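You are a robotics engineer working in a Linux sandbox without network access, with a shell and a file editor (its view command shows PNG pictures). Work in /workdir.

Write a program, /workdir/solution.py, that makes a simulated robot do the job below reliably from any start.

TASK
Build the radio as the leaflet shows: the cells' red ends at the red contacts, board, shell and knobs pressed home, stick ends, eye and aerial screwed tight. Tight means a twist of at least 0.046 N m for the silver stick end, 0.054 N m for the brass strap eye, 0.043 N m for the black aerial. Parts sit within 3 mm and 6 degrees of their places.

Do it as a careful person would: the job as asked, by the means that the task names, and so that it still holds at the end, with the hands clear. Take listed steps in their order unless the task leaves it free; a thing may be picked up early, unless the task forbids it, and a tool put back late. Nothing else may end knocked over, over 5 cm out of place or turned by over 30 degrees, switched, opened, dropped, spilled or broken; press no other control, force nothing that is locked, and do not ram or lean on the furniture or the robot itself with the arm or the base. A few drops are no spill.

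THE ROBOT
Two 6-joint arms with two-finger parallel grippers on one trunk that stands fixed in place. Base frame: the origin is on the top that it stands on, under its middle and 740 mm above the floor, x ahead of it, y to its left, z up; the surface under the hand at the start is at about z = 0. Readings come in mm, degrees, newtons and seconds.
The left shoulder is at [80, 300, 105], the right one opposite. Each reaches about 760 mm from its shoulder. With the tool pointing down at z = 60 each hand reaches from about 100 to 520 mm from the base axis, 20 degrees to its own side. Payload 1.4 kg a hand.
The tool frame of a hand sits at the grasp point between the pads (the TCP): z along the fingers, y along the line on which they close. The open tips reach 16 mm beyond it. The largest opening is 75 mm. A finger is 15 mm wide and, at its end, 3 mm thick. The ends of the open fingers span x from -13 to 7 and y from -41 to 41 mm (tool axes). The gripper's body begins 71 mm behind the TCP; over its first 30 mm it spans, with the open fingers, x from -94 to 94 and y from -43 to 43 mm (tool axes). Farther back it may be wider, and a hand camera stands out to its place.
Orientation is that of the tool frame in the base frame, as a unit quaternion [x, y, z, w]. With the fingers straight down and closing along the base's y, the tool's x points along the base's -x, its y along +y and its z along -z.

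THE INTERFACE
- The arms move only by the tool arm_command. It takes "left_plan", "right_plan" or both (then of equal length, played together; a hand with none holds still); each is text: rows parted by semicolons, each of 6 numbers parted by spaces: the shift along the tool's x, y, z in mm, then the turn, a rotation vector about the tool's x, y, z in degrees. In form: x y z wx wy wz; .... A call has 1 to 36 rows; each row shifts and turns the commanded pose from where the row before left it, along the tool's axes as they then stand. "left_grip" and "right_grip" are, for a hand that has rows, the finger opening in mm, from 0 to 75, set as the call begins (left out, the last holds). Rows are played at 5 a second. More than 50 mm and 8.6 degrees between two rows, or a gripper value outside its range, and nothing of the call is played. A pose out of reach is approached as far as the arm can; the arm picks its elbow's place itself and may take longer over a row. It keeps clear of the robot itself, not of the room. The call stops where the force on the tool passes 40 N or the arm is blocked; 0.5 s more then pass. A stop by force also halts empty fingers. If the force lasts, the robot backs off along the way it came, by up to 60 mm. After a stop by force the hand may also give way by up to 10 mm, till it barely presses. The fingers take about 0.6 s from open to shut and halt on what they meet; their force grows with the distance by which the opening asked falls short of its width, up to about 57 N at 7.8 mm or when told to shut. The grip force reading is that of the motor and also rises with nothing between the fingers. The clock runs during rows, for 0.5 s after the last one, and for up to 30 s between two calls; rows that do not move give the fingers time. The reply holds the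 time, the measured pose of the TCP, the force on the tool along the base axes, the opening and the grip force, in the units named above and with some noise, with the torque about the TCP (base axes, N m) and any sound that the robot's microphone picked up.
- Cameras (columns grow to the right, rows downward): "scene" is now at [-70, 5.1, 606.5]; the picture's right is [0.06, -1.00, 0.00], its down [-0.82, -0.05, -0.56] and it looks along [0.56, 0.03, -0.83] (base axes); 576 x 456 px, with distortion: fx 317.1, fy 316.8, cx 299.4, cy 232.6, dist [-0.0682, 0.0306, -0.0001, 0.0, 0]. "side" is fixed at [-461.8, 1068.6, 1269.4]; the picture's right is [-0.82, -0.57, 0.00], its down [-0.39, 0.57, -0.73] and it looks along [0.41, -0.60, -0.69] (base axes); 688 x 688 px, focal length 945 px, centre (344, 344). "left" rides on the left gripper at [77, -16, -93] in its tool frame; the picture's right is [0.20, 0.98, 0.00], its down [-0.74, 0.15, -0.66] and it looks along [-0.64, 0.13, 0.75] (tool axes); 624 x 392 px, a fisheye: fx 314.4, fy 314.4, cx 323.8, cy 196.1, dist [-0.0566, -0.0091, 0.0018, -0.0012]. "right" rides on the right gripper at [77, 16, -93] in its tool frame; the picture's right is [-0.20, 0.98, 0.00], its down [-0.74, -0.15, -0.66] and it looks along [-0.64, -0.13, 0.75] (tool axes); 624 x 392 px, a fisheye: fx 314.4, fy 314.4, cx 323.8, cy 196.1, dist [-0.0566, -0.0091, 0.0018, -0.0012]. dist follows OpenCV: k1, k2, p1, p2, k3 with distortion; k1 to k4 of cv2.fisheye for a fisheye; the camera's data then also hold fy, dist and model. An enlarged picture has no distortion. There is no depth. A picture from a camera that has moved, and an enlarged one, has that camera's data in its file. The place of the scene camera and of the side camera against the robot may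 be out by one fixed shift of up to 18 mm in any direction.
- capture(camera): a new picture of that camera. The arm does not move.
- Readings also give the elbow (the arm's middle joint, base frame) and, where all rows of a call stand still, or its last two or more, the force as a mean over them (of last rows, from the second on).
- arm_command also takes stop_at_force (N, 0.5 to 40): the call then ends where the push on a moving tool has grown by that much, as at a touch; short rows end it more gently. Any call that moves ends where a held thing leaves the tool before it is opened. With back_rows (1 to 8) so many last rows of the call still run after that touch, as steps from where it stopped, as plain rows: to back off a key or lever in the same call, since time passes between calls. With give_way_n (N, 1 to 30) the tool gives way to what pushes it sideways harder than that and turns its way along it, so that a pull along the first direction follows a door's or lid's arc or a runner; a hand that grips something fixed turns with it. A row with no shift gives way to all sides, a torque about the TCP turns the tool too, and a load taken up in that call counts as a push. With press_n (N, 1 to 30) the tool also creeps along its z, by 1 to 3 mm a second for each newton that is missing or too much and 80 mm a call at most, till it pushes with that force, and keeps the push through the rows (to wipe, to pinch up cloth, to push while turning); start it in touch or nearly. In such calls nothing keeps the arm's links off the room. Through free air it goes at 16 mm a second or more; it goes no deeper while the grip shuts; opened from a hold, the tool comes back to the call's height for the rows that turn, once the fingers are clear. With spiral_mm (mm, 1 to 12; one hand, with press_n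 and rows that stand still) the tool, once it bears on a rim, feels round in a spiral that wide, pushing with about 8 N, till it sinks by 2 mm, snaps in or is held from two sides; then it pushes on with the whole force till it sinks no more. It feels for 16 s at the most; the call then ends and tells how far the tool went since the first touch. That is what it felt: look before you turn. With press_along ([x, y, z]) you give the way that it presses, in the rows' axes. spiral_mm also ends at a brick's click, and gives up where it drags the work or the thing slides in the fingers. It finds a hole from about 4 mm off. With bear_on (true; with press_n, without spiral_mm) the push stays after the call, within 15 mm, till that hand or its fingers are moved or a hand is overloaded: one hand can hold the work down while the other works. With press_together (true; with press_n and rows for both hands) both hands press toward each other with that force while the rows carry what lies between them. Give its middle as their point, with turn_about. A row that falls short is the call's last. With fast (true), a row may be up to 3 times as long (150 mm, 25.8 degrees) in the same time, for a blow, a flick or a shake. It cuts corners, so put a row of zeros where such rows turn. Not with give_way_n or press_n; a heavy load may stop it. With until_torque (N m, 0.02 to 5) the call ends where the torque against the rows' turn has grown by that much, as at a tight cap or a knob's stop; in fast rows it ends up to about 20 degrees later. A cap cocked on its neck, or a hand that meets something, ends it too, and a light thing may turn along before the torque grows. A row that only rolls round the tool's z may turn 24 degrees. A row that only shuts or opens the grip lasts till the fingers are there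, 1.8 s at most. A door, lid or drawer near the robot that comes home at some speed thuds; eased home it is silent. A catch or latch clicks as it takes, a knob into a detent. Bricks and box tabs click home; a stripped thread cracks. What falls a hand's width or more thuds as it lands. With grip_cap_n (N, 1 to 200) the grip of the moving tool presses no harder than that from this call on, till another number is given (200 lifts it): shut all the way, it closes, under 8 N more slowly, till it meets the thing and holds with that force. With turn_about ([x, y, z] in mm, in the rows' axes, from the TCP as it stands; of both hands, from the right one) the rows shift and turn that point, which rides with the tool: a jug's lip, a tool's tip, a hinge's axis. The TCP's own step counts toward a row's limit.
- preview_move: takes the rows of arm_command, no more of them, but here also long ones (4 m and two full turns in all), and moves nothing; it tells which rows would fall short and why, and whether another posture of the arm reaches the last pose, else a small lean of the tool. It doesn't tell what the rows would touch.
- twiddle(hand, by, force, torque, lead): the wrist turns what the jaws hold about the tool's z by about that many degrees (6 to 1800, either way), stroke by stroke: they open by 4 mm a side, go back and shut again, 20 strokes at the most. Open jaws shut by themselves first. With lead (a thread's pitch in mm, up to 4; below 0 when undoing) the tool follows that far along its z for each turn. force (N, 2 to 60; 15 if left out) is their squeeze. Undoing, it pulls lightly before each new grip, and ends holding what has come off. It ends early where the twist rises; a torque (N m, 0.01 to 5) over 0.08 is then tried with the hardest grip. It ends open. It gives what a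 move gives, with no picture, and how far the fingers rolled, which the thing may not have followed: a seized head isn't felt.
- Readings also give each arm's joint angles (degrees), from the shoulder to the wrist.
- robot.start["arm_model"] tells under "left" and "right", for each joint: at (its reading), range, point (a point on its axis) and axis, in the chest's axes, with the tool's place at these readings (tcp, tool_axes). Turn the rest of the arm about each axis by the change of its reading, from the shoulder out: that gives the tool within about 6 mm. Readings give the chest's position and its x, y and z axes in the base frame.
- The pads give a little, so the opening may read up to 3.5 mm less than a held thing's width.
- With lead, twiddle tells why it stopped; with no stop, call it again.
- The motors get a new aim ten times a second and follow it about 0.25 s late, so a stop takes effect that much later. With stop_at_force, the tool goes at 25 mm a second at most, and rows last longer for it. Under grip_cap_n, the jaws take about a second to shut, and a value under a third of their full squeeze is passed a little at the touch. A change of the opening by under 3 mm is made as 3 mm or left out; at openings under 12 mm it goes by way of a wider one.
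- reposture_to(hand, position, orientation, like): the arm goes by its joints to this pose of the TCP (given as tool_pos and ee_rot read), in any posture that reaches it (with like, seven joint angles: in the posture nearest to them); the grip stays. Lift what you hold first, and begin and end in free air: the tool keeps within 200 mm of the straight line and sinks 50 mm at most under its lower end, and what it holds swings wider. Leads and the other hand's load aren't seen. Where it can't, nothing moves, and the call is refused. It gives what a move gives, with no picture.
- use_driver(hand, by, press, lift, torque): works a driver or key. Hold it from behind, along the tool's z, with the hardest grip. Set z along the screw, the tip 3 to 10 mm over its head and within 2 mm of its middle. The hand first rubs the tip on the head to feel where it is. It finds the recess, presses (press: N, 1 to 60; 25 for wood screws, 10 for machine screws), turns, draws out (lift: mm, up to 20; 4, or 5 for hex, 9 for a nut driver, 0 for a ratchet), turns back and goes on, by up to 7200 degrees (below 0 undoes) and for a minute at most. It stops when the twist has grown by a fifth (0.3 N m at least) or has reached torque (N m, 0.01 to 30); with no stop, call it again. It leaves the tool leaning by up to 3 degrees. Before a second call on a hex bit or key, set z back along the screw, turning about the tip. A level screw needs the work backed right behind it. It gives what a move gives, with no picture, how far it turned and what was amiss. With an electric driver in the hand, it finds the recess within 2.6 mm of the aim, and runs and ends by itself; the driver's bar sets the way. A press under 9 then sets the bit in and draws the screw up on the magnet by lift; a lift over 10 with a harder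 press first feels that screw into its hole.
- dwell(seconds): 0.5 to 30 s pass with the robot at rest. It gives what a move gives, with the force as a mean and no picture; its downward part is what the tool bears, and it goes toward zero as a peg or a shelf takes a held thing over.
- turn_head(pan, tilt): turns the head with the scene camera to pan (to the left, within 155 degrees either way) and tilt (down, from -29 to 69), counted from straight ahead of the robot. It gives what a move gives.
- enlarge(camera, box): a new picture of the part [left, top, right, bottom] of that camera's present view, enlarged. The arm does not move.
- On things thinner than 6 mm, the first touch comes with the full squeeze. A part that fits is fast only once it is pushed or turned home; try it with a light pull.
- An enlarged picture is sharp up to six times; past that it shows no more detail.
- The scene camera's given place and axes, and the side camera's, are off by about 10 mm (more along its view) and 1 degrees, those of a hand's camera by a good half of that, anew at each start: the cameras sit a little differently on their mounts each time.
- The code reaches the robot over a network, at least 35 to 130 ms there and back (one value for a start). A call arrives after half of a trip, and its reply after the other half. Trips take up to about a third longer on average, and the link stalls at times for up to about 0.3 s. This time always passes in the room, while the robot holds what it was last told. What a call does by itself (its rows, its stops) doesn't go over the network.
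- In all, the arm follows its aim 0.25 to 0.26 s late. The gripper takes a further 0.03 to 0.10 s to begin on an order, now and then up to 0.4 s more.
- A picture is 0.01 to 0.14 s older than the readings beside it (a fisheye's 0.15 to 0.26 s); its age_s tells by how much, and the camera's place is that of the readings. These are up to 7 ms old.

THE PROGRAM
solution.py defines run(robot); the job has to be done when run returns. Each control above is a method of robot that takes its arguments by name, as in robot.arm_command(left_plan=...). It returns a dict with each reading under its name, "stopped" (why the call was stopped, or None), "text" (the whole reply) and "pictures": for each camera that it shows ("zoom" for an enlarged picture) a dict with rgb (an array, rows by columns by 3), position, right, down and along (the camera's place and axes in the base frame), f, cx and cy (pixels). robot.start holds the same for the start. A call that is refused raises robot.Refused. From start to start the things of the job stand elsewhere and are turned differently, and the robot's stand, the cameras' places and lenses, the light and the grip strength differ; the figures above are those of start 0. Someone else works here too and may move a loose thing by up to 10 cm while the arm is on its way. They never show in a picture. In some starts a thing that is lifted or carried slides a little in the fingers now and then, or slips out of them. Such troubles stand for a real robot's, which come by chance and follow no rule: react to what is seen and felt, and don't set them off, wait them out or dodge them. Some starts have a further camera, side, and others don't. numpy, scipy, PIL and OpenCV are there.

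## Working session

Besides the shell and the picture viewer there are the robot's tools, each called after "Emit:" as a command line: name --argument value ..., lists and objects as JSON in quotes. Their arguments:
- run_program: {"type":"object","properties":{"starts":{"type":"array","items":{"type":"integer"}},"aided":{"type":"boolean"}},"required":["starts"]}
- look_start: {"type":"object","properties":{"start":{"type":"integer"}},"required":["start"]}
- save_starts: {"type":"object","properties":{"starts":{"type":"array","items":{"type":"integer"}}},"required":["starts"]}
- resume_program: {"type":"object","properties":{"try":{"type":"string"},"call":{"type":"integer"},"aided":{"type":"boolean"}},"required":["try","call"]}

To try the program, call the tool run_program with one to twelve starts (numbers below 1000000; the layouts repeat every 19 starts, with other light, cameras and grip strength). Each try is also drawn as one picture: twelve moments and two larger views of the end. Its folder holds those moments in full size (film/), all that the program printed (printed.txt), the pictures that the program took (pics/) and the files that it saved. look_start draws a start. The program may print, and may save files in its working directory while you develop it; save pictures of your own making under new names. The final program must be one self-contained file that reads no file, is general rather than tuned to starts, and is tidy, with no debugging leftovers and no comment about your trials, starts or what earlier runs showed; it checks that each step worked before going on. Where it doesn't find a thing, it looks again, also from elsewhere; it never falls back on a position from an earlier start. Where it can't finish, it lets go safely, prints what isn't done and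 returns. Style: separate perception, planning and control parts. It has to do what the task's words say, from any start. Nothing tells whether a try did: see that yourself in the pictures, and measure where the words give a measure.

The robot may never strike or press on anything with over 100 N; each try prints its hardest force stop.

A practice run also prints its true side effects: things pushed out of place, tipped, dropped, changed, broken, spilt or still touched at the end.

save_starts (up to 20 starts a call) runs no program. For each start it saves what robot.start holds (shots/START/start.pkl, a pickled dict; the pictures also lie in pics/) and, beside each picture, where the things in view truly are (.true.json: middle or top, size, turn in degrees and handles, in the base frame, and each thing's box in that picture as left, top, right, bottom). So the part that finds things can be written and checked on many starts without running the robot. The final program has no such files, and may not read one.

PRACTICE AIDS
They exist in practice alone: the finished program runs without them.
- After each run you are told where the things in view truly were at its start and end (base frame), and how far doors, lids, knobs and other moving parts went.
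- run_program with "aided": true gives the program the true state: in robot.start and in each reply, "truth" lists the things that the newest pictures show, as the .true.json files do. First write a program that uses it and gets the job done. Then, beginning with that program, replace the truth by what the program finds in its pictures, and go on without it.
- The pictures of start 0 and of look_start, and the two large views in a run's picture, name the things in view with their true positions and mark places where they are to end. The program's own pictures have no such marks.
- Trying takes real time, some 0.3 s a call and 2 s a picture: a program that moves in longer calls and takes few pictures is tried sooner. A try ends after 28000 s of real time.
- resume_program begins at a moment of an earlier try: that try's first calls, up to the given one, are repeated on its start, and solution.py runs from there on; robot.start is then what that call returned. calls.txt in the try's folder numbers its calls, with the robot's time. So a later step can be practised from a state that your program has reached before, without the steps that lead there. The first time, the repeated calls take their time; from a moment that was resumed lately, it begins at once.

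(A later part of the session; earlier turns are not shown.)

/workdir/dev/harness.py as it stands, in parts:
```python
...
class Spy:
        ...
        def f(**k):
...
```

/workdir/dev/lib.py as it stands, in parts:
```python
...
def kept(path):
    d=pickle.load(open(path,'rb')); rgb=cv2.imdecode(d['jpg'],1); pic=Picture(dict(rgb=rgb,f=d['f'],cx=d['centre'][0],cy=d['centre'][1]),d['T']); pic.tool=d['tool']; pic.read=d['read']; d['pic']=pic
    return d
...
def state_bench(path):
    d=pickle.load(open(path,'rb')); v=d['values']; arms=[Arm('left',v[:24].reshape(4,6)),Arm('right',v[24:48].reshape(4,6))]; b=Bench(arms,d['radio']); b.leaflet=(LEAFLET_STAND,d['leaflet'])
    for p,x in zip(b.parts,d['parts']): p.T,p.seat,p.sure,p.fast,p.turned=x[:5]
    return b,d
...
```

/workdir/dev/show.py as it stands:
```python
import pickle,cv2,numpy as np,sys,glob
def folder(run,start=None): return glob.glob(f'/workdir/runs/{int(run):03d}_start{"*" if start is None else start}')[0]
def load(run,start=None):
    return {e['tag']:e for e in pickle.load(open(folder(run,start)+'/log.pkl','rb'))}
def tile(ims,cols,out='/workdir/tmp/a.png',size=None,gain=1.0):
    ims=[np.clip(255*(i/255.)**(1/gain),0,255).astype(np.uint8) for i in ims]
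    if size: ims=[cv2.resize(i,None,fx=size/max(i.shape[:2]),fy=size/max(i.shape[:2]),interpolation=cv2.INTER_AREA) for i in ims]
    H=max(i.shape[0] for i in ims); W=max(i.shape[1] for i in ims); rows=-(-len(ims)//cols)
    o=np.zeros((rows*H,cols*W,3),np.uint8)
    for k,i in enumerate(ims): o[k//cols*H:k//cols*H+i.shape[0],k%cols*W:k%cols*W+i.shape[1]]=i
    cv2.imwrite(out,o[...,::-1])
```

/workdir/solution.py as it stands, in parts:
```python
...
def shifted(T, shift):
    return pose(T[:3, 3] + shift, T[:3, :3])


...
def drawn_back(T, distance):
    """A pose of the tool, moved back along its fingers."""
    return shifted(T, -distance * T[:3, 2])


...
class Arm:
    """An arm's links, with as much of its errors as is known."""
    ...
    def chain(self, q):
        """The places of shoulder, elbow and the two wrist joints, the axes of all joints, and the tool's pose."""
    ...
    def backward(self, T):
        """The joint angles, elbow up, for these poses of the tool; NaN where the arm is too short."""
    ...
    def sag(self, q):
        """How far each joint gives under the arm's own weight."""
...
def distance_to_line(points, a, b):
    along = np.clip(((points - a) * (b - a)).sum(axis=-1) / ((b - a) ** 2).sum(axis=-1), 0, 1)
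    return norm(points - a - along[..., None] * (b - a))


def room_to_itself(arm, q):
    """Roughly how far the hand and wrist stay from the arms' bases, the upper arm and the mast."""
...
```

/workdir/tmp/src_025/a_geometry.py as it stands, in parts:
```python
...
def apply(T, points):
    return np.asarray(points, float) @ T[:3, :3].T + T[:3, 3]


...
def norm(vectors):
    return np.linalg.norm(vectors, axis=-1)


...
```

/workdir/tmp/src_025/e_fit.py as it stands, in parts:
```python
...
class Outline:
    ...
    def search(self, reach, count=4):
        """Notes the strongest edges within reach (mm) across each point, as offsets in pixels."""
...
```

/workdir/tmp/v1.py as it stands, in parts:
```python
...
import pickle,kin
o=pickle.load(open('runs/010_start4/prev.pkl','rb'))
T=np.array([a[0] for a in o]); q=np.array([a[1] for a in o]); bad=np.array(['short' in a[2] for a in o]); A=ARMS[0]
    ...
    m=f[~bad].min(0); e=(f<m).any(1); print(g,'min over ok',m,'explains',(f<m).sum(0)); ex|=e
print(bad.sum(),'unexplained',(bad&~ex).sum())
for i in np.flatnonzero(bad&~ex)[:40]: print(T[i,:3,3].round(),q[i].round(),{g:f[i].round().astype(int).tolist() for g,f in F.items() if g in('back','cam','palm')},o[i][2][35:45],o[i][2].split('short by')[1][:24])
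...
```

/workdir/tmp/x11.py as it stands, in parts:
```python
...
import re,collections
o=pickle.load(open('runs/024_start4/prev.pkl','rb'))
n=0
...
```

```bash
cd /workdir; export PYTHONPATH=$PYTHONPATH:/workdir/dev OMP_NUM_THREADS=1 OPENBLAS_NUM_THREADS=1
cat > tmp/y1.py <<'E'
exec(open('/workdir/dev/lib.py').read())
d=kept('runs/025_start102/keep/0747_held.pkl'); b,s=state_bench('runs/025_start102/state/0735.pkl'); arm=b.arms[1]; I=Arm('right')
T=shifted(d['tool'],-24.5*Z); print(T, arm.base)
def parts(arm,q):
    (shoulder, elbow, wrist, palm), _, T = arm.chain(q)
    balls = [((T @ np.r_[centre, 1])[..., :3], radius) for centre, radius in [((0, 0, 0), 12), ((-42, 0, -63), 64), ((80, 18 * arm.sign, -95), 14)]] + [(palm, 40), (wrist, 56)]
    other = arm.base * (1, -1, 1)
    body = [(arm.base, arm.base + 90 * Z, 72), (shoulder, elbow, 40), (other, other + 150 * Z, 53), (0 * Z, 28 * Z, 59), (90 * Z, 600 * Z - 80 * X, 22)]
    return np.array([[distance_to_line(c,a,b)-r-g for a,b,g in body] for c,r in balls]).round(),np.array([c for c,r in balls]).round()
for k in (0,15,30,45):
    q=arm.backward(drawn_back(T,k)); print(k,q,room_to_itself(arm,q),room_to_itself(I,q-arm.sag(q)))
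print(*parts(I,arm.backward(drawn_back(T,18))),sep='\n')
E
python tmp/y1.py; cat runs/024_start4/solution.py | tail -40
```

```text
[[ -0.38  -0.86   0.33 165.5 ]
 [ -0.65   0.5    0.57 -59.28]
 [ -0.66  -0.    -0.75  21.04]
 [  0.     0.     0.     1.  ]] [  48.95 -306.98   -0.27]
0 [ 65.74 -20.65 152.99   9.42  95.94   0.01] 64.07383849202938 58.98320488170717
15 [ 65.97 -25.23 152.63  14.36  96.09   0.19] 60.1092732870417 49.15649219320861
30 [ 66.24 -29.57 151.99  19.36  96.26   0.39] 50.65643436175941 39.334803300220415
45 [ 66.53 -33.64 151.07  24.36  96.46   0.61] 41.27064372341617 29.525164715533123
[[167. 191. 331. 123. 169.]
 [109. 121. 280.  80. 102.]
 [ 45.  68. 412. 133. 172.]
 [ 94. 102. 348. 148. 137.]
 [ 79.  70. 379. 187. 145.]]
[[ 178.  -79.   30.]
 [ 169.  -81.  105.]
 [ 103. -177.   53.]
 [ 134. -133.  187.]
 [ 115. -175.  245.]]
        except Setback:
            setbacks[steps[0]] += 1
            if setbacks[steps[0]] > PATIENCE:
                raise
            troubled = True


def run(robot):
    builder = Builder(robot)
    try:
        get_ready(builder)
        build(builder)
    except Setback as setback:
        print(f'Giving up: {setback}.')
    for _ in range(3):
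        with contextlib.suppress(Setback):
            builder.stand_clear()
    left = [kind.name for kind, _ in open_steps(builder.bench)]
    print(f'Not built in: {", ".join(left)}.' if left else 'The radio is built.')

import pickle
CASES=[('6_cell1', 'left', [66.98, 18.69, 114.86, 52.45, 66.72, 75.07], 75), ('6_cell1', 'left', [87.7, 11.88, 111.98, 57.62, 101.91, 97.18], 75), ('6_cell1', 'left', [75.56, 15.54, 109.94, 58.08, 55.16, -96.23], 75), ('6_cell1', 'left', [74.89, 15.82, 112.57, 52.82, 78.06, 84.09], 75), ('6_cell1', 'left', [64.31, 22.98, 112.8, 55.37, 56.6, 70.28], 75), ('6_cell1', 'left', [73.36, 15.09, 113.53, 52.92, 78.1, 82.53], 75), ('6_cell1', 'left', [87.39, 17.69, 107.07, 43.3, 91.39, 6.57], 27), ('6_cell1', 'left', [87.48, 12.44, 111.28, 57.71, 101.92, 96.96], 75), ('6_cell1', 'left', [87.34, 35.65, 84.32, 71.93, 88.62, 6.52], 27), ('6_cell1', 'left', [68.7, 17.86, 114.8, 52.6, 66.55, 76.93], 75), ('6_cell1', 'left', [70.44, 17.09, 112.94, 59.36, 47.84, -103.87], 75), ('6_cell1', 'left', [63.69, 24.21, 113.43, 53.91, 56.73, 69.55], 75), ('6_cell1', 'left', [73.17, 13.02, 115.04, 53.51, 78.1, 82.33], 75), ('6_cell1', 'left', [73.29, 15.64, 112.81, 53.1, 78.1, 82.45], 75), ('6_cell1', 'left', [61.27, 29.13, 109.24, 58.83, 49.96, 64.28], 75), ('6_cell1', 'left', [75.5, 15.22, 112.24, 53.63, 78.05, 84.71], 75), ('6_cell1', 'left', [87.15, 12.25, 111.51, 57.59, 101.92, 96.61], 75), ('6_cell1', 'left', [60.41, 29.91, 110.56, 57.42, 50.22, 63.21], 75), ('6_cell1', 'left', [68.6, 20.5, 112.29, 52.51, 66.56, 76.82], 75), ('6_cell1', 'left', [60.84, 29.82, 108.15, 59.57, 50.09, 63.75], 75), ('6_cell1', 'left', [67.38, 18.55, 113.87, 53.41, 66.68, 75.5], 75), ('6_cell1', 'left', [71.27, 17.04, 112.98, 58.63, 47.71, -102.76], 75), ('6_cell1', 'left', [86.17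, 40.79, 76.04, 75.1, 88.86, 5.38], 27), ('6_cell1', 'left', [81.07, 10.7, 115.0, 54.29, 90.0, 90.39], 75), ('6_cell1', 'left', [63.53, 25.3, 110.55, 55.8, 56.76, 69.37], 75), ('6_cell1', 'left', [87.95, 26.8, 95.31, 57.87, 90.0, 7.27], 27), ('6_cell1', 'left', [63.62, 23.73, 114.15, 53.71, 56.74, 69.47], 75), ('6_cell1', 'left', [68.59, 17.36, 116.66, 51.29, 66.56, 76.81], 75), ('6_cell1', 'left', [71.35, 16.8, 111.04, 60.74, 47.7, -102.66], 75), ('6_cell1', 'left', [67.26, 17.5, 114.16, 54.23, 66.69, 75.36], 75), ('6_cell1', 'left', [72.1, 16.61, 111.26, 60.03, 47.59, -101.64], 75), ('6_cell1', 'left', [61.2, 29.14, 110.49, 57.63, 49.98, 64.19], 75), ('6_cell1', 'left', [62.79, 28.59, 109.99, 57.39, 49.53, 66.19], 75), ('6_cell1', 'left', [71.27, 18.92, 110.42, 59.31, 47.71, -102.76], 75), ('6_cell1', 'left', [62.45, 29.14, 111.66, 55.45, 49.62, 65.76], 75), ('6_cell1', 'left', [88.03, 28.48, 92.19, 59.32, 90.0, 7.35], 27), ('6_cell1', 'left', [87.52, 25.78, 96.54, 57.67, 90.0, 6.85], 27), ('6_cell1', 'left', [88.26, 36.32, 83.22, 72.34, 88.43, 7.42], 27), ('6_cell1', 'left', [80.7, 14.21, 112.84, 52.93, 90.0, 90.02], 75), ('6_cell1', 'left', [65.2, 24.51, 111.68, 54.38, 56.44, 71.32], 75), ('6_cell1', 'left', [73.83, 14.56, 113.08, 53.79, 78.09, 83.0], 75), ('6_cell1', 'left', [62.77, 23.78, 112.89, 55.47, 56.92, 68.48], 75), ('6_cell1', 'left', [80.65, 14.19, 112.86, 52.93, 90.0, 89.97], 75), ('6_cell1', 'left', [67.49, 17.77, 113.79, 54.23, 66.67, 75.62], 75), ('6_cell1', 'left', [81.5, 11.4, 115.25, 53.34, 90.0, 90.83], 75), ('6_cell1', 'left', [71.32, 16.55, 111.37, 60.68, 47.7, -102.7], 75), ('6_cell1', 'left', [68.99, 17.85, 113.65, 53.64, 66.52, 77.24], 75), ('6_cell1', 'left', [87.3, 29.49, 90.94, 59.56, 90.0, 6.62], 27), ('6_cell1', 'left', [80.46, 14.1, 110.78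, 55.11, 90.0, 89.78], 75), ('6_cell1', 'left', [86.87, 28.63, 91.95, 59.4, 90.0, 6.2], 27), ('6_cell1', 'left', [87.02, 38.07, 80.03, 73.81, 88.68, 6.21], 27), ('6_cell1', 'left', [74.61, 14.22, 115.78, 51.27, 78.07, 83.8], 75), ('6_cell1', 'left', [87.8, 12.54, 112.25, 56.7, 101.91, 97.28], 75), ('6_cell1', 'left', [88.05, 14.36, 109.96, 57.23, 101.9, 97.54], 75), ('6_cell1', 'left', [87.42, 12.41, 112.42, 56.59, 101.92, 96.89], 75), ('6_cell1', 'left', [67.3, 19.42, 112.67, 53.78, 66.69, 75.41], 75), ('6_cell1', 'left', [65.05, 23.18, 112.47, 55.02, 56.47, 71.14], 75), ('6_cell1', 'left', [72.43, 15.19, 113.11, 59.3, 47.55, -101.2], 75), ('6_cell1', 'left', [62.05, 29.79, 109.35, 57.43, 49.73, 65.26], 75), ('6_cell1', 'left', [70.97, 16.42, 112.68, 59.82, 47.76, -103.16], 75), ('6_cell1', 'left', [68.63, 16.57, 115.38, 53.34, 66.56, 76.86], 75), ('6_cell1', 'left', [80.84, 13.04, 113.21, 53.73, 90.0, 90.17], 75), ('6_cell1', 'left', [88.25, 37.92, 80.87, 73.09, 88.43, 7.41], 27), ('6_cell1', 'left', [59.91, 28.82, 109.87, 59.6, 50.38, 62.59], 75), ('6_cell1', 'left', [62.93, 24.45, 111.88, 55.71, 56.88, 68.66], 75), ('6_cell1', 'left', [81.04, 13.22, 112.99, 53.78, 90.0, 90.37], 75), ('6_cell1', 'left', [64.06, 22.04, 114.19, 55.08, 56.66, 69.98], 75), ('6_cell1', 'left', [64.41, 24.12, 112.3, 54.66, 56.59, 70.4], 75), ('6_cell1', 'left', [87.05, 38.93, 79.19, 73.8, 88.68, 6.23], 27), ('6_cell1', 'left', [68.36, 17.43, 115.39, 52.59, 66.58, 76.55], 75), ('6_cell1', 'right', [64.23, 34.85, 103.68, 69.69, 56.09, 46.15], 75), ('6_cell1', 'right', [68.55, 22.89, 106.95, 63.0, 69.55, 56.91], 75), ('6_cell1', 'right', [68.65, 23.97, 107.66, 61.18, 69.53, 57.01], 75), ('6_cell1', 'right', [68.26, 22.84, 108.18, 61.93, 69.62, 56.6], 75), ('6_cell1', 'right', [64.98, 29.82, 105.64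, 66.11, 61.74, 50.16], 75), ('6_cell1', 'right', [61.68, 34.82, 101.51, 73.34, 57.32, 43.48], 75), ('6_cell1', 'right', [62.59, 34.33, 103.49, 71.34, 56.88, 44.43], 75), ('6_cell1', 'right', [73.55, 14.55, 113.17, 57.57, 79.22, 63.73], 75), ('6_cell1', 'right', [81.12, 8.88, 118.28, 52.86, 90.0, 71.8], 75), ('6_cell1', 'right', [73.11, 15.19, 113.47, 56.72, 79.26, 63.28], 75), ('6_cell1', 'right', [87.78, 5.27, 120.79, 51.51, 101.76, 78.21], 75), ('6_cell1', 'right', [62.35, 36.8, 100.45, 72.04, 56.99, 44.17], 75), ('6_cell1', 'right', [62.37, 34.67, 101.71, 72.91, 56.98, 44.2], 75), ('6_cell1', 'right', [87.64, 7.12, 118.72, 51.71, 101.75, 78.06], 75), ('6_cell1', 'right', [63.26, 34.46, 103.2, 71.12, 56.55, 45.13], 75), ('6_cell1', 'right', [62.13, 36.26, 98.99, 74.17, 57.1, 43.95], 75), ('6_cell1', 'right', [68.02, 23.75, 108.0, 61.29, 69.67, 56.35], 75), ('6_cell1', 'right', [66.23, 29.29, 104.02, 67.62, 61.29, 51.49], 75), ('6_cell1', 'right', [63.38, 33.31, 103.92, 71.48, 56.5, 45.25], 75), ('6_cell1', 'right', [68.12, 21.24, 111.65, 60.11, 69.65, 56.45], 75), ('6_cell1', 'right', [68.39, 22.69, 107.25, 62.97, 69.59, 56.73], 75), ('6_cell1', 'right', [65.29, 28.91, 105.87, 66.63, 61.63, 50.49], 75), ('6_cell1', 'right', [64.75, 30.74, 102.97, 67.97, 61.82, 49.93], 75), ('6_cell1', 'right', [87.24, 7.26, 118.57, 51.64, 101.73, 77.66], 75), ('6_cell1', 'right', [67.66, 22.35, 108.91, 61.91, 69.75, 55.98], 75), ('6_cell1', 'right', [73.77, 16.25, 110.96, 58.05, 79.19, 63.95], 75), ('6_cell1', 'right', [62.63, 34.5, 103.19, 71.45, 56.86, 44.47], 75), ('6_cell1', 'right', [69.44, 21.13, 109.45, 61.93, 69.36, 57.83], 75), ('6_cell1', 'right', [69.57, 20.84, 112.18, 59.45, 69.33, 57.97], 75), ('6_cell1', 'right', [69.97, 22.31, 107.75, 62.26, 69.24, 58.38], 75), ('6_cell1',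 'right', [62.81, 34.15, 102.55, 72.33, 56.77, 44.66], 75), ('6_cell1', 'right', [87.56, 7.07, 117.68, 52.78, 101.75, 77.98], 75), ('6_cell1', 'right', [81.28, -27.26, 156.65, 9.06, 77.81, -13.4], 27), ('6_cell1', 'right', [66.12, 29.94, 105.37, 65.68, 61.33, 51.38], 75), ('6_cell1', 'right', [66.19, 29.63, 103.49, 67.84, 61.3, 51.45], 75), ('6_cell1', 'right', [67.81, 20.86, 111.04, 61.22, 69.72, 56.13], 75), ('6_cell1', 'right', [82.4, -20.57, 148.92, 17.85, 80.39, -14.0], 27), ('6_cell1', 'right', [68.24, 23.87, 107.82, 61.27, 69.62, 56.58], 75), ('6_cell1', 'right', [63.74, 31.11, 103.62, 67.45, 62.2, 48.86], 75), ('6_cell1', 'right', [72.42, 15.31, 114.45, 55.75, 79.32, 62.58], 75), ('6_cell1', 'right', [80.0, -29.95, 158.12, 10.49, 76.96, -14.38], 27), ('6_cell1', 'right', [84.28, -23.93, 150.87, 19.01, 81.44, -12.42], 27), ('6_cell1', 'right', [79.46, 7.96, 118.24, 53.82, 90.0, 70.13], 75), ('6_cell1', 'right', [63.14, 35.87, 102.0, 70.97, 56.61, 45.0], 75), ('6_cell1', 'right', [82.22, -21.28, 149.96, 17.54, 80.29, -14.15], 27), ('6_cell1', 'right', [70.05, 23.38, 108.49, 60.42, 69.23, 58.46], 75), ('6_cell1', 'right', [64.01, 29.18, 105.53, 67.34, 62.1, 49.15], 75), ('6_cell1', 'right', [69.57, 22.73, 108.3, 61.45, 69.33, 57.96], 75), ('6_cell1', 'right', [63.71, 35.04, 103.4, 70.08, 56.34, 45.59], 75), ('6_cell1', 'right', [62.01, 35.25, 103.2, 71.04, 57.16, 43.83], 75), ('6_cell1', 'right', [62.36, 35.18, 103.28, 70.83, 56.99, 44.19], 75), ('6_cell1', 'right', [69.53, 22.14, 109.16, 61.19, 69.34, 57.92], 75), ('6_cell1', 'right', [68.9, 20.8, 109.94, 61.98, 69.48, 57.26], 75), ('6_cell1', 'right', [64.57, 28.9, 104.75, 68.12, 61.89, 49.73], 75), ('6_cell1', 'right', [74.04, 13.55, 115.58, 56.08, 79.17, 64.22], 75), ('6_cell1', 'right', [65.57, 30.71, 104.16, 66.4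, 61.53, 50.79], 75), ('6_cell1', 'right', [65.59, 28.59, 107.57, 65.1, 61.52, 50.82], 75), ('6_cell1', 'right', [63.31, 34.94, 102.37, 71.44, 56.53, 45.18], 75), ('6_cell1', 'right', [69.8, 22.15, 109.13, 61.1, 69.28, 58.21], 75), ('6_cell1', 'right', [84.16, -23.64, 151.02, 18.58, 81.38, -12.52], 27), ('6_cell1', 'right', [65.26, 30.38, 104.71, 66.34, 61.64, 50.47], 75), ('6_cell1', 'right', [65.78, 28.66, 106.24, 66.26, 61.45, 51.02], 75), ('6_cell1', 'right', [68.53, 22.5, 107.52, 62.84, 69.56, 56.88], 75), ('6_cell1', 'right', [62.4, 36.54, 99.69, 73.03, 56.97, 44.23], 75), ('6_cell1', 'right', [72.77, 14.79, 113.98, 56.66, 79.29, 62.94], 75), ('6_cell1', 'right', [64.35, 30.23, 103.81, 67.83, 61.97, 49.5], 75), ('6_cell1', 'right', [87.27, 6.49, 118.33, 52.64, 101.73, 77.69], 75), ('6_cell1', 'right', [65.41, 27.92, 107.43, 66.0, 61.58, 50.63], 75), ('6_cell1', 'right', [65.9, 28.02, 106.06, 67.03, 61.41, 51.14], 75), ('6_cell1', 'right', [65.87, 29.39, 103.88, 67.84, 61.42, 51.11], 75), ('12_knob1', 'left', [57.15, -22.28, 149.77, 62.4, 96.84, -34.78], 27), ('12_knob1', 'left', [70.23, 15.14, 138.08, 67.59, 104.92, -16.73], 27), ('12_knob1', 'left', [10.17, 21.07, 129.09, 72.66, 84.78, 5.61], 27), ('12_knob1', 'left', [8.97, 11.32, 134.79, 68.8, 86.29, 5.29], 27), ('12_knob1', 'left', [69.95, 3.84, 142.24, 66.83, 102.65, -18.84], 27), ('12_knob1', 'left', [10.66, 11.49, 134.17, 69.15, 85.33, 6.68], 27), ('12_knob1', 'left', [64.86, -10.73, 147.02, 65.27, 100.81, -25.6], 27), ('12_knob1', 'left', [72.71, 11.49, 140.27, 69.51, 103.3, -14.81], 27), ('12_knob1', 'left', [11.95, -2.58, 140.88, 65.49, 86.16, 8.63], 27), ('12_knob1', 'left', [8.04, 19.7, 131.64, 71.61, 86.23, 4.04], 27), ('12_knob1', 'left', [67.88, -9.62, 146.22, 65.46, 99.69, -22.76], 27), ('12_knob1',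 'left', [11.77, -3.15, 141.77, 65.2, 86.23, 8.47], 27), ('12_knob1', 'left', [8.76, -0.22, 138.97, 65.21, 87.45, 5.71], 27), ('12_knob1', 'left', [8.09, 11.35, 134.38, 69.22, 86.8, 4.57], 27), ('12_knob1', 'left', [67.29, -7.75, 145.85, 63.87, 99.91, -23.31], 27), ('12_knob1', 'left', [71.07, 13.78, 140.04, 67.15, 104.38, -16.08], 27), ('12_knob1', 'left', [9.53, -8.19, 143.02, 63.13, 87.83, 6.67], 27), ('12_knob1', 'left', [9.69, 20.47, 130.02, 72.37, 85.1, 5.25], 27), ('12_knob1', 'left', [12.02, -1.24, 140.29, 64.74, 86.13, 8.7], 27), ('12_knob1', 'left', [10.34, 13.65, 131.36, 69.82, 85.51, 6.42], 27), ('12_knob1', 'left', [12.61, 0.53, 138.53, 64.69, 85.89, 9.24], 27), ('12_knob1', 'left', [9.91, 21.69, 128.56, 72.6, 84.95, 5.42], 27), ('12_knob1', 'left', [66.68, -10.01, 145.36, 66.52, 100.14, -23.88], 27), ('12_knob1', 'left', [8.42, -1.47, 140.54, 64.9, 87.59, 5.4], 27), ('12_knob1', 'left', [10.76, -0.6, 138.99, 65.48, 86.64, 7.54], 27), ('12_knob1', 'left', [72.91, 11.86, 139.8, 69.65, 103.17, -14.65], 27), ('12_knob1', 'left', [7.97, 20.18, 130.91, 71.86, 86.28, 3.99], 27), ('12_knob1', 'left', [9.07, 19.37, 132.14, 71.39, 85.53, 4.8], 27), ('12_knob1', 'left', [69.9, 3.63, 141.18, 68.1, 102.67, -18.88], 27), ('12_knob1', 'left', [70.18, 13.59, 138.77, 68.44, 104.96, -16.77], 27), ('12_knob1', 'left', [11.8, 10.68, 135.94, 68.1, 84.68, 7.62], 27), ('12_knob1', 'left', [15.63, -17.21, 146.82, 62.17, 87.28, 12.84], 27), ('12_knob1', 'left', [69.36, 3.42, 141.38, 68.0, 102.97, -19.35], 27), ('12_knob1', 'left', [57.99, -22.29, 147.68, 64.59, 96.7, -33.94], 27), ('12_knob1', 'left', [65.25, -8.3, 146.26, 63.67, 100.67, -25.24], 27), ('12_knob1', 'left', [66.66, -8.99, 144.55, 66.31, 100.15, -23.91], 27), ('12_knob1', 'left', [8.88, 0.85, 137.55, 65.56, 87.41, 5.82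], 27), ('12_knob1', 'left', [70.28, 4.24, 141.82, 66.92, 102.46, -18.55], 27), ('12_knob1', 'left', [69.55, 5.59, 141.59, 65.66, 102.86, -19.18], 27), ('12_knob1', 'left', [11.66, -0.84, 139.22, 65.44, 86.28, 8.37], 27), ('12_knob1', 'left', [11.94, 9.52, 137.01, 68.19, 84.6, 7.74], 27), ('12_knob1', 'left', [10.86, -2.8, 141.1, 65.56, 86.6, 7.63], 27), ('12_knob1', 'left', [68.41, 3.97, 140.74, 67.9, 103.48, -20.17], 27), ('12_knob1', 'left', [9.67, 18.18, 133.9, 70.77, 85.12, 5.24], 27), ('12_knob1', 'left', [10.28, 13.43, 132.41, 68.99, 85.54, 6.37], 27), ('12_knob1', 'left', [9.39, 18.61, 132.86, 71.41, 85.31, 5.03], 27), ('12_knob1', 'left', [9.98, 21.95, 131.19, 71.7, 84.71, 5.29], 27), ('12_knob1', 'left', [8.84, 20.09, 131.46, 71.36, 85.68, 4.63], 27), ('12_knob1', 'left', [63.19, -11.55, 146.47, 66.33, 101.42, -27.19], 27), ('12_knob1', 'left', [9.53, 19.03, 132.22, 71.62, 85.21, 5.14], 27), ('12_knob1', 'left', [66.64, -9.71, 145.12, 66.45, 100.15, -23.93], 27), ('12_knob1', 'left', [11.75, 10.69, 135.17, 68.87, 84.7, 7.58], 27), ('12_knob1', 'left', [8.56, 19.95, 130.83, 72.14, 85.87, 4.43], 27), ('12_knob1', 'left', [10.07, 11.31, 134.79, 68.75, 85.66, 6.2], 27), ('12_knob1', 'left', [8.04, 13.33, 132.58, 69.05, 86.82, 4.53], 27), ('12_knob1', 'left', [12.99, -< truncated 8284 characters >41], 27), ('18_switch1', 'left', [83.23, 50.06, 58.49, 36.05, 94.51, 6.33], 27), ('18_switch1', 'right', [11.36, 21.93, 127.87, 73.15, 92.64, -1.88], 27), ('18_switch1', 'right', [14.21, 17.52, 134.59, 70.9, 90.69, 0.21], 27), ('18_switch1', 'right', [15.41, 22.0, 127.78, 73.24, 89.88, 1.08], 27), ('18_switch1', 'right', [14.98, 2.85, 135.55, 65.62, 90.41, 0.67], 27), ('18_switch1', 'right', [-49.9, 8.59, 142.17, 68.67, 73.1, 19.48], 27), ('18_switch1', 'right', [12.64, 22.66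, 126.72, 73.6, 91.76, -0.94], 27), ('18_switch1', 'right', [12.45, 8.84, 136.07, 70.07, 91.72, -1.33], 27), ('18_switch1', 'right', [14.18, -0.62, 136.38, 68.25, 90.73, -0.05], 27), ('18_switch1', 'right', [14.33, -0.86, 136.62, 68.25, 90.67, 0.08], 27), ('18_switch1', 'right', [75.19, -0.82, 145.26, 67.58, 106.59, -24.56], 27), ('18_switch1', 'right', [-47.42, 7.13, 143.54, 68.15, 71.54, 21.5], 27), ('18_switch1', 'right', [-51.02, 8.47, 141.86, 69.36, 73.82, 18.58], 27), ('18_switch1', 'right', [12.89, 21.14, 127.48, 74.37, 91.59, -0.76], 27), ('18_switch1', 'right', [15.1, 11.12, 131.77, 72.12, 90.21, 0.84], 27), ('18_switch1', 'right', [-49.01, 8.13, 142.41, 68.68, 72.54, 20.2], 27), ('18_switch1', 'right', [15.06, 1.05, 136.05, 66.91, 90.38, 0.74], 27), ('18_switch1', 'right', [12.16, 10.94, 133.47, 70.56, 91.89, -1.57], 27), ('18_switch1', 'right', [11.48, 10.35, 135.72, 68.88, 92.28, -2.13], 27), ('18_switch1', 'right', [14.73, 8.01, 137.07, 69.93, 90.42, 0.53], 27), ('18_switch1', 'right', [-51.07, 7.99, 142.98, 68.72, 73.85, 18.54], 27), ('18_switch1', 'right', [76.12, 8.34, 143.84, 67.82, 109.16, -21.38], 27), ('18_switch1', 'right', [13.46, 20.72, 126.54, 75.74, 91.2, -0.34], 27), ('18_switch1', 'right', [13.8, 17.67, 132.68, 72.65, 90.97, -0.09], 27), ('18_switch1', 'right', [15.73, 18.74, 132.78, 71.5, 89.66, 1.32], 27), ('18_switch1', 'right', [14.8, 10.26, 134.33, 70.42, 90.38, 0.59], 27), ('18_switch1', 'right', [11.76, 10.38, 132.69, 71.89, 92.12, -1.9], 27), ('18_switch1', 'right', [74.76, -0.84, 145.02, 67.73, 106.82, -24.94], 27), ('18_switch1', 'right', [13.69, 10.53, 133.99, 70.48, 91.02, -0.32], 27), ('18_switch1', 'right', [13.28, 18.67, 132.87, 71.45, 91.33, -0.47], 27), ('18_switch1', 'right', [11.78, 1.0, 137.47, 65.49, 91.71, -2.25], 27), ('18_switch1',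 'right', [13.92, 11.9, 133.76, 69.34, 90.88, -0.13], 27), ('18_switch1', 'right', [13.35, 20.07, 127.52, 75.41, 91.28, -0.42], 27), ('18_switch1', 'right', [79.09, 9.14, 143.08, 68.53, 107.24, -19.0], 27), ('18_switch1', 'right', [13.52, 12.51, 131.47, 71.02, 91.11, -0.46], 27), ('18_switch1', 'right', [14.33, 9.51, 133.77, 71.73, 90.65, 0.21], 27), ('18_switch1', 'right', [13.71, 14.7, 130.06, 70.24, 91.0, -0.3], 27), ('18_switch1', 'right', [13.13, 9.61, 136.66, 68.73, 91.34, -0.78], 27), ('18_switch1', 'right', [14.12, 16.62, 132.57, 73.82, 90.75, 0.15], 27), ('18_switch1', 'right', [-50.13, 7.68, 143.32, 68.48, 73.25, 19.29], 27), ('18_switch1', 'right', [-43.79, -13.47, 146.67, 66.98, 78.0, 29.53], 27), ('18_switch1', 'right', [13.43, 17.37, 133.12, 72.51, 91.23, -0.36], 27), ('18_switch1', 'right', [14.39, -0.21, 135.97, 68.24, 90.65, 0.13], 27), ('18_switch1', 'right', [15.12, 21.44, 127.03, 74.54, 90.07, 0.87], 27), ('18_switch1', 'right', [15.02, 18.38, 130.02, 74.61, 90.14, 0.8], 27), ('18_switch1', 'right', [11.47, 12.3, 131.73, 70.92, 92.29, -2.14], 27), ('18_switch1', 'right', [15.15, 8.6, 134.87, 71.54, 90.18, 0.88], 27), ('18_switch1', 'right', [12.41, 12.86, 131.01, 71.11, 91.75, -1.36], 27), ('18_switch1', 'right', [14.28, 16.84, 132.26, 73.92, 90.65, 0.26], 27), ('18_switch1', 'right', [13.19, 20.21, 130.53, 72.25, 91.39, -0.54], 27), ('18_switch1', 'right', [80.74, 9.38, 142.35, 69.39, 106.16, -17.7], 27), ('18_switch1', 'right', [14.37, 11.34, 131.5, 72.18, 90.63, 0.24], 27), ('18_switch1', 'right', [-50.44, 9.2, 141.43, 68.92, 73.45, 19.05], 27), ('18_switch1', 'right', [11.61, 21.76, 131.23, 71.97, 92.53, -1.61], 27), ('18_switch1', 'right', [13.78, 10.96, 134.97, 69.08, 90.97, -0.25], 27), ('18_switch1', 'right', [13.54, 18.61, 131.3, 73.09, 91.15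, -0.28], 27), ('18_switch1', 'right', [14.23, 17.5, 132.93, 72.58, 90.68, 0.22], 27), ('18_switch1', 'right', [-47.76, 6.63, 143.87, 68.41, 71.75, 21.22], 27), ('18_switch1', 'right', [11.92, 18.0, 130.57, 74.4, 92.26, -1.47], 27), ('18_switch1', 'right', [-50.0, 0.13, 143.5, 68.05, 75.96, 21.47], 27), ('18_switch1', 'right', [-52.0, 9.62, 140.74, 69.54, 74.45, 17.79], 27), ('18_switch1', 'right', [76.12, 8.64, 143.49, 67.87, 109.17, -21.38], 27), ('18_switch1', 'right', [14.11, 19.94, 127.72, 75.35, 90.77, 0.13], 27), ('18_switch1', 'right', [14.87, 18.75, 129.48, 74.78, 90.24, 0.69], 27), ('18_switch1', 'right', [14.21, 21.98, 126.19, 74.84, 90.69, 0.21], 27), ('18_switch1', 'right', [11.99, -0.03, 138.51, 65.49, 91.62, -2.05], 27), ('18_switch1', 'right', [13.0, 22.18, 127.49, 73.33, 91.52, -0.68], 27), ('18_switch1', 'right', [12.39, 18.33, 130.09, 74.56, 91.94, -1.13], 27), ('18_switch1', 'right', [11.84, 10.23, 132.87, 71.86, 92.08, -1.84], 27), ('18_switch1', 'right', [-48.47, 7.14, 143.83, 68.12, 72.2, 20.64], 27), ('18_switch1', 'right', [-44.85, -2.29, 145.41, 67.35, 73.31, 26.05], 27), ('6_knob1', 'left', [12.5, 20.7, 130.36, 71.63, 84.2, 6.25], 27), ('6_knob1', 'left', [13.31, 12.62, 133.37, 68.68, 84.67, 7.66], 27), ('6_knob1', 'left', [14.64, -2.51, 141.08, 65.08, 85.69, 9.75], 27), ('6_knob1', 'left', [15.4, 20.43, 130.3, 71.72, 82.24, 8.4], 27), ('6_knob1', 'left', [15.6, 12.98, 132.85, 68.64, 83.37, 9.55], 27), ('6_knob1', 'left', [19.56, -12.7, 142.97, 61.32, 86.8, 15.25], 27), ('6_knob1', 'left', [12.72, 11.41, 134.55, 68.74, 85.0, 7.17], 27), ('6_knob1', 'left', [12.18, 20.6, 130.11, 72.01, 84.42, 6.01], 27), ('6_knob1', 'left', [72.06, 5.97, 141.16, 65.88, 102.35, -18.25], 27), ('6_knob1', 'left', [73.0, 17.53, 134.66, 68.86, 104.12, -15.68], 27), ('6_knob1',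 'left', [13.53, 22.79, 126.26, 73.57, 83.51, 7.01], 27), ('6_knob1', 'left', [68.86, -5.07, 143.53, 63.5, 99.93, -23.2], 27), ('6_knob1', 'left', [14.13, 21.49, 128.29, 72.79, 83.1, 7.46], 27), ('6_knob1', 'left', [70.86, 16.31, 136.32, 67.99, 105.53, -17.36], 27), ('6_knob1', 'left', [72.09, 6.05, 139.76, 67.21, 102.34, -18.23], 27), ('6_knob1', 'left', [49.88, -32.41, 150.6, 61.82, 89.99, -44.11], 27), ('6_knob1', 'left', [64.64, -6.64, 144.79, 63.06, 101.48, -27.19], 27), ('6_knob1', 'left', [11.89, 21.0, 129.51, 72.24, 84.62, 5.79], 27), ('6_knob1', 'left', [14.69, -1.23, 139.5, 65.37, 85.66, 9.8], 27), ('6_knob1', 'left', [13.33, 11.8, 133.66, 69.2, 84.65, 7.68], 27), ('6_knob1', 'left', [17.96, -11.92, 143.03, 60.56, 87.12, 13.68], 27), ('6_knob1', 'left', [59.77, -22.4, 147.72, 64.65, 96.7, -33.64], 27), ('6_knob1', 'left', [70.0, 5.55, 138.95, 68.11, 103.47, -20.04], 27), ('6_knob1', 'left', [12.63, 21.65, 128.89, 72.15, 84.11, 6.35], 27), ('6_knob1', 'left', [61.32, -18.37, 146.35, 62.18, 96.43, -32.1], 27), ('6_knob1', 'left', [12.96, 21.97, 127.56, 73.13, 83.89, 6.59], 27), ('6_knob1', 'left', [16.15, 12.45, 133.52, 68.43, 83.05, 10.01], 27), ('6_knob1', 'left', [19.25, -12.88, 143.1, 61.38, 86.86, 14.94], 27), ('6_knob1', 'left', [17.1, -14.39, 144.21, 61.9, 87.29, 12.84], 27), ('6_knob1', 'left', [50.49, -33.51, 150.06, 63.46, 89.99, -43.49], 27), ('6_knob1', 'left', [69.19, 7.93, 138.74, 65.78, 103.9, -20.73], 27), ('6_knob1', 'left', [20.0, -13.79, 144.09, 61.27, 86.71, 15.68], 27), ('6_knob1', 'left', [16.91, 1.07, 137.19, 65.22, 84.78, 11.84], 27), ('6_knob1', 'left', [16.17, 0.14, 138.83, 64.57, 85.07, 11.16], 27), ('6_knob1', 'left', [14.26, 21.72, 128.75, 72.09, 83.01, 7.55], 27), ('6_knob1', 'left', [12.34, 20.35, 130.49, 71.87, 84.31, 6.13], 27), ('6_knob1',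 'left', [14.58, 11.16, 134.84, 68.56, 83.95, 8.71], 27), ('6_knob1', 'left', [66.14, -6.08, 144.35, 63.23, 100.94, -25.77], 27), ('6_knob1', 'left', [57.18, -21.75, 147.33, 64.08, 97.14, -36.2], 27), ('6_knob1', 'left', [13.05, 11.29, 134.32, 69.07, 84.81, 7.44], 27), ('6_knob1', 'left', [69.82, 5.41, 140.4, 66.77, 103.57, -20.19], 27), ('6_knob1', 'left', [69.08, 5.79, 141.24, 65.39, 103.96, -20.83], 27), ('6_knob1', 'left', [63.12, -18.58, 147.56, 61.38, 96.11, -30.31], 27), ('6_knob1', 'left', [66.91, -4.99, 142.25, 64.38, 100.65, -25.04], 27), ('6_knob1', 'left', [15.67, 11.72, 133.72, 69.02, 83.33, 9.61], 27), ('6_knob1', 'left', [68.83, -5.59, 142.82, 64.73, 99.94, -23.23], 27), ('6_knob1', 'left', [16.23, -0.62, 138.89, 65.26, 85.05, 11.21], 27), ('6_knob1', 'left', [13.6, 22.13, 127.71, 72.78, 83.46, 7.06], 27), ('6_knob1', 'left', [17.06, -6.38, 141.4, 62.56, 85.99, 12.46], 27), ('6_knob1', 'left', [19.07, -11.21, 141.84, 60.98, 86.89, 14.77], 27), ('6_knob1', 'left', [15.09, -0.56, 139.19, 64.99, 85.5, 10.17], 27), ('6_knob1', 'left', [15.09, 14.24, 130.81, 69.47, 83.65, 9.14], 27), ('6_knob1', 'left', [17.97, -15.15, 144.74, 62.09, 87.12, 13.68], 27), ('6_knob1', 'left', [18.1, -13.2, 143.66, 61.2, 87.09, 13.82], 27), ('6_knob1', 'left', [15.16, -0.18, 139.16, 64.63, 85.48, 10.23], 27), ('6_knob1', 'left', [58.97, -20.0, 146.3, 63.58, 96.84, -34.43], 27), ('6_knob1', 'left', [69.52, 5.48, 139.01, 68.02, 103.73, -20.45], 27), ('6_knob1', 'left', [15.11, 14.08, 130.64, 69.79, 83.64, 9.15], 27), ('6_knob1', 'left', [70.89, 7.73, 137.75, 67.31, 102.99, -19.26], 27), ('6_knob1', 'left', [13.72, 20.22, 130.66, 71.72, 83.38, 7.15], 27), ('6_knob1', 'left', [64.4, -8.65, 145.31, 64.52, 101.57, -27.42], 27), ('6_knob1', 'left', [15.17, 20.77, 129.36, 72.34, 82.39, 8.23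], 27), ('6_knob1', 'left', [73.52, 16.21, 136.62, 68.32, 103.78, -15.28], 27), ('6_knob1', 'left', [18.1, -13.65, 143.67, 61.64, 87.09, 13.81], 27), ('6_knob1', 'left', [12.6, 19.21, 131.81, 71.68, 84.13, 6.32], 27), ('6_knob1', 'left', [17.4, -16.65, 146.39, 61.96, 87.23, 13.13], 27), ('6_knob1', 'left', [13.66, 0.32, 137.98, 65.41, 86.08, 8.85], 27), ('6_knob1', 'left', [17.24, -14.8, 144.81, 61.69, 87.26, 12.97], 27), ('6_knob1', 'left', [64.57, -7.29, 143.04, 65.46, 101.51, -27.25], 27), ('6_knob1', 'left', [68.22, -6.81, 142.71, 65.95, 100.17, -23.8], 27), ('6_knob1', 'right', [81.77, 60.34, 38.07, 57.65, 88.26, -3.87], 27), ('6_knob1', 'right', [82.38, 59.78, 39.14, 57.12, 88.51, -3.32], 27), ('6_knob1', 'right', [80.51, 37.3, 87.01, 12.82, 86.24, -4.02], 27), ('6_knob1', 'right', [82.57, 43.64, 70.2, 31.21, 88.01, -2.81], 27), ('6_knob1', 'right', [82.72, 57.62, 42.27, 56.15, 88.65, -3.0], 27), ('6_knob1', 'right', [82.07, 58.68, 40.26, 57.11, 88.38, -3.59], 27), ('6_knob1', 'right', [81.14, 36.6, 86.13, 14.38, 86.66, -3.56], 27), ('6_knob1', 'right', [81.4, 37.13, 87.3, 12.66, 86.84, -3.37], 27), ('6_knob1', 'right', [81.46, 38.09, 85.69, 13.31, 86.89, -3.32], 27), ('6_knob1', 'right', [80.93, 37.26, 85.03, 14.83, 86.52, -3.71], 27), ('6_knob1', 'right', [80.98, 43.12, 71.09, 30.9, 87.1, -4.12], 27), ('6_knob1', 'right', [81.46, 54.81, 46.56, 54.7, 88.13, -4.16], 27), ('6_knob1', 'right', [82.73, 57.01, 42.45, 56.58, 88.65, -3.0], 27), ('6_knob1', 'right', [80.8, 44.05, 71.44, 29.62, 87.0, -4.27], 27), ('6_knob1', 'right', [82.3, 37.53, 85.6, 13.92, 87.46, -2.7], 27), ('6_knob1', 'right', [82.03, 44.76, 70.21, 30.1, 87.7, -3.25], 27), ('6_knob1', 'right', [81.87, 40.94, 74.82, 29.3, 87.61, -3.39], 27), ('6_knob1', 'right', [82.28, 39.36, 82.53, 15.18, 87.44, -2.72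], 27), ('6_knob1', 'right', [82.25, 42.01, 73.99, 29.06, 87.83, -3.07], 27), ('6_knob1', 'right', [82.59, 44.66, 70.38, 30.0, 88.02, -2.79], 27), ('6_knob1', 'right', [81.87, 60.56, 35.7, 59.8, 88.3, -3.78], 27), ('6_knob1', 'right', [81.24, 60.77, 35.29, 60.01, 88.04, -4.36], 27), ('6_knob1', 'right', [82.01, 63.21, 32.54, 60.31, 88.36, -3.65], 27), ('6_knob1', 'right', [81.58, 37.02, 85.44, 14.63, 86.97, -3.23], 27), ('6_knob1', 'right', [81.62, 36.65, 87.07, 13.36, 86.99, -3.2], 27), ('6_knob1', 'right', [81.45, 42.02, 72.99, 30.08, 87.37, -3.73], 27), ('6_knob1', 'right', [82.08, 61.14, 35.57, 59.35, 88.38, -3.59], 27), ('6_knob1', 'right', [81.35, 37.76, 86.25, 13.09, 86.81, -3.4], 27), ('6_knob1', 'right', [82.23, 41.91, 74.16, 28.99, 87.82, -3.09], 27), ('6_knob1', 'right', [82.65, 55.47, 46.29, 54.27, 88.62, -3.06], 27), ('6_knob1', 'right', [82.22, 45.79, 67.41, 31.85, 87.81, -3.1], 27), ('6_knob1', 'right', [80.46, 35.43, 88.06, 13.65, 86.2, -4.06], 27), ('6_knob1', 'right', [81.71, 42.16, 72.74, 30.18, 87.52, -3.51], 27), ('6_knob1', 'right', [81.78, 38.4, 84.14, 14.54, 87.1, -3.09], 27), ('6_knob1', 'right', [81.76, 43.52, 71.39, 30.17, 87.55, -3.48], 27), ('6_knob1', 'right', [82.33, 61.01, 34.84, 60.2, 88.49, -3.36], 27), ('6_knob1', 'right', [80.55, 37.81, 84.11, 15.21, 86.26, -3.99], 27), ('6_knob1', 'right', [82.43, 58.03, 42.47, 55.55, 88.53, -3.27], 27), ('6_knob1', 'right', [80.66, 37.49, 86.68, 12.95, 86.34, -3.91], 27), ('6_knob1', 'right', [81.41, 43.38, 72.62, 29.1, 87.35, -3.76], 27), ('6_knob1', 'right', [81.13, 38.8, 84.49, 13.82, 86.66, -3.56], 27), ('6_knob1', 'right', [82.06, 45.54, 67.85, 31.67, 87.72, -3.23], 27), ('6_knob1', 'right', [82.0, 58.58, 41.42, 56.06, 88.35, -3.66], 27), ('6_knob1', 'right', [81.57, 60.91, 36.01, 59.15, 88.18,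 -4.05], 27), ('6_knob1', 'right', [81.91, 42.22, 74.62, 28.23, 87.63, -3.35], 27), ('6_knob1', 'right', [82.46, 38.45, 83.04, 15.56, 87.56, -2.59], 27), ('6_knob1', 'right', [81.62, 46.01, 67.03, 32.04, 87.47, -3.59], 27), ('6_knob1', 'right', [81.49, 42.24, 72.6, 30.24, 87.39, -3.7], 27), ('6_knob1', 'right', [81.58, 36.82, 86.79, 13.47, 86.97, -3.23], 27), ('6_knob1', 'right', [81.28, 37.02, 86.46, 13.62, 86.76, -3.46], 27), ('6_knob1', 'right', [81.86, 61.95, 33.99, 60.11, 88.29, -3.79], 27), ('6_knob1', 'right', [82.3, 57.64, 43.2, 55.21, 88.47, -3.39], 27), ('6_knob1', 'right', [82.39, 62.46, 32.04, 61.54, 88.51, -3.31], 27), ('6_knob1', 'right', [81.31, 44.31, 70.98, 29.8, 87.29, -3.85], 27)]
def run(robot):
    rig=Rig(robot); H={a.side:h for a,h in rig.hands.items()}; res=[]
    for side in ('left','right'):
        other=H['right' if side=='left' else 'left']; hand=H[side]
        sw=0 if other.arm.side=='right' else -20
        other.follow([between(other.joints,np.array([sw,-5,95,62,90,0.])),between(np.array([sw,-5,95,62,90,0.]),np.array([sw,-35,95,45,90,100.]))])
        hand.follow([between(hand.joints,np.array([30,10,105,62,90,0.]))])
        for w in (75,27):
            hand.grip(w); hand.play([np.zeros(6)])
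            for name,s,q,ww in CASES:
                if s!=side or ww!=w: continue
                q=np.array(q); T=hand.ideal.forward(q); q0=hand.ideal.backward(hand.read_pose)
                P=[hand.read_pose]+list(hand.ideal.forward(np.linspace(q0,q,7)[1:]))
                try: t=robot.preview_move(**{side+'_plan':plan_text([step_between(A,B) for A,B in itertools.pairwise(P)])})['text']
                except robot.Refused as e: t='REFUSED '+str(e)
                res.append((name,s,q,w,t))
        hand.follow([between(hand.joints,np.array([0,-5,95,62,90,0.]))])
    pickle.dump(res,open('prev.pkl','wb')); print(len(res))
```

```bash
cd /workdir; export PYTHONPATH=$PYTHONPATH:/workdir/dev OMP_NUM_THREADS=1 OPENBLAS_NUM_THREADS=1
cat > tmp/y2.py <<'E'
exec(open('/workdir/dev/lib.py').read())
import re
R=[]
for name,s,q,w,t in pickle.load(open('runs/024_start4/prev.pkl','rb')):
    m=re.search(r'row (\d+)[^;]*?(body|joint|reach)',t)
    R.append((s,q,'short' in t,w,t))
for T,q,t in [a[:3] for a in pickle.load(open('runs/010_start4/prev.pkl','rb'))]: R.append(('left',q,'short' in t,75,t))
print(len(R))
q0=np.array([66,-26,152.5,15,96,0.2])
rows=[(norm((q-q0)*(0.3,1,1,1,1,.5)),s,q.round(),bad,w,round(float(room_to_itself(Arm(s),q))),t[-110:].replace('\n',' ') if bad else '') for s,q,bad,w,t in R]
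for r in sorted(rows,key=lambda r:r[0])[:10]: print(*r[1:])
print('unexplained')
for r in [r for r in rows if r[3] and r[5]>8][:14]: print(*r[1:])
print(sum(r[3] and r[5]>8 for r in rows), 'too careful',sum((not r[3]) and r[5]<0 for r in rows), sorted(r[5] for r in rows if not r[3])[:20])
E
python tmp/y2.py | cut -c1-220
```

```text
1008
left [ 96. -33. 158.  15.  91.   1.] True 75 -13 eaches the last pose from here; it does with the tool turned by [11.0, 7.0, -7.0] degrees about the base axes)
right [ 84. -24. 151.  19.  81. -13.] True 27 -8 eaches the last pose from here; it does with the tool turned by [-12.0, 7.0, 6.0] degrees about the base axes)
right [ 84. -24. 151.  19.  81. -12.] True 27 -8 eaches the last pose from here; it does with the tool turned by [-12.0, 7.0, 6.0] degrees about the base axes)
right [ 82. -21. 150.  18.  80. -14.] True 27 -8 eaches the last pose from here; it does with the tool turned by [-12.0, 7.0, 6.0] degrees about the base axes)
right [ 82. -21. 149.  18.  80. -14.] False 27 -8 
right [ 81. -27. 157.   9.  78. -13.] True 27 -5 aches the last pose from here; it does with the tool turned by [-15.0, -3.0, 0.0] degrees about the base axes)
right [ 80. -30. 158.  10.  77. -14.] True 27 1 aches the last pose from here; it does with the tool turned by [-15.0, -3.0, 0.0] degrees about the base axes)
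left [ 98. -43. 161.  23.  80. -12.] True 75 -7 eaches the last pose from here; it does with the tool turned by [13.0, 3.0, -7.0] degrees about the base axes)
left [ 48. -25. 148.  38.  84. -18.] True 75 -8 aches the last pose from here; it does with the tool turned by [-6.0, 13.0, -5.0] degrees about the base axes)
left [ 71. -24. 139.  27.  75. -19.] False 75 49 
unexplained
left [114.  -2. 138.  63. 126. -61.] True 75 14 ld meet the robot's body; short by 45.0 mm and 33.0 degrees; another posture of the arm reaches the last pose)
left [ 14.   4. 137.  72.  65.  33.] True 75 19 aches the last pose from here; it does with the tool turned by [5.0, 26.0, -14.0] degrees about the base axes)
left [-32. -30. 138.  73.  90.  51.] True 75 9 eaches the last pose from here; it does with the tool turned by [-15.0, 2.0, 0.0] degrees about the base axes)
left [ 64. -22. 141.  61.  90.  45.] True 75 28 ould meet the robot's body; short by 3.0 mm and 0.0 degrees; no clear posture reaches the last pose from here)
left [128.  -3. 136.  56. 108. -62.] True 75 14 ld meet the robot's body; short by 81.0 mm and 49.0 degrees; another posture of the arm reaches the last pose)
left [135.  -7. 141.  58. 106. -52.] True 75 36 eaches the last pose from here; it does with the tool turned by [14.0, -2.0, 5.0] degrees about the base axes)
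left [ 38. -10. 144.  59.  75.  49.] True 75 18 uld meet the robot's body; short by 16.0 mm and 2.0 degrees; no clear posture reaches the last pose from here)
left [125. -26. 145.  61.  90. -79.] True 75 10 ld meet the robot's body; short by 24.0 mm and 18.0 degrees; no clear posture reaches the last pose from here)
left [-47. -15. 128.  85.  81.  26.] True 75 17 aches the last pose from here; it does with the tool turned by [26.0, 13.0, -7.0] degrees about the base axes)
9 too careful 102 [-17, -17, -17, -17, -16, -15, -13, -12, -12, -12, -12, -12, -12, -11, -11, -10, -10, -9, -9, -9]
```

```bash
cd /workdir; export PYTHONPATH=$PYTHONPATH:/workdir/dev OMP_NUM_THREADS=1 OPENBLAS_NUM_THREADS=1
cat >> tmp/y2.py <<'E'
print('----')
def feats(s,q):
    arm=Arm(s); (sh,el,wr,pa),_,T=arm.chain(q); cam=apply(T,(77,16*arm.sign,-93)); body=apply(T,(-44,0,-90))
    d=lambda p:[distance_to_line(p,arm.base,arm.base+90*Z),distance_to_line(p,sh,el),distance_to_line(p,0*Z,28*Z),distance_to_line(p,90*Z,600*Z-80*X),norm(p-sh)]
    return np.array([d(p) for p in (cam,body,T[:3,3],pa,wr,(el+wr)/2)])
ok=np.array([feats(s,q) for s,q,bad,w,t in R if not bad]); f=feats('right',q0)
print(ok.min(0).round()); print(f.round())
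E
python tmp/y2.py | sed -n '/----/,$p'; grep -E "^\[ 7(49|50|51) " runs/025_start102/trace.txt | cut -c1-100; grep -n "joint angles\|elbow" runs/025_start102/trace.txt | head -3
```

```text
----
[[ 71.  50.  92.  25.  55.]
 [129. 111. 115.  82. 111.]
 [ 76.  71.  62.  65.  71.]
 [152. 127. 126.  63. 127.]
 [202. 163. 195.  78. 178.]
 [198.  82. 262.  91. 187.]]
[[135. 126. 205. 207. 126.]
 [233. 212. 211. 189. 212.]
 [252. 244. 194. 203. 244.]
 [207. 182. 247. 199. 182.]
 [207. 166. 302. 223. 182.]
 [205.  83. 393. 298. 189.]]
[ 749 1268.8]   . r arm_com 4 {'stop_at_force': 15} [164.86 -59.46  21.98] F [-0.8, 0.2, 2.6] w 10.9
[ 750 1270.1]   . r arm_com 1 {'right_grip': 17.0} [164.17 -59.98  21.07] F [-0.7, -1.5, -0.4] w 16.
[ 751 1271.1]   . r arm_com 6  [160.29 -67.26  35.36] F [0.7, 0.8, -1.9] w 16.8 0.0  right hand out 
[ 751 1271.1]  SETBACK set_down the right arm stopped short: out of reach
[ 751 1271.1] FAILED stick end the right arm stopped short: out of reach
[ 751 1271.1] recover 0
```

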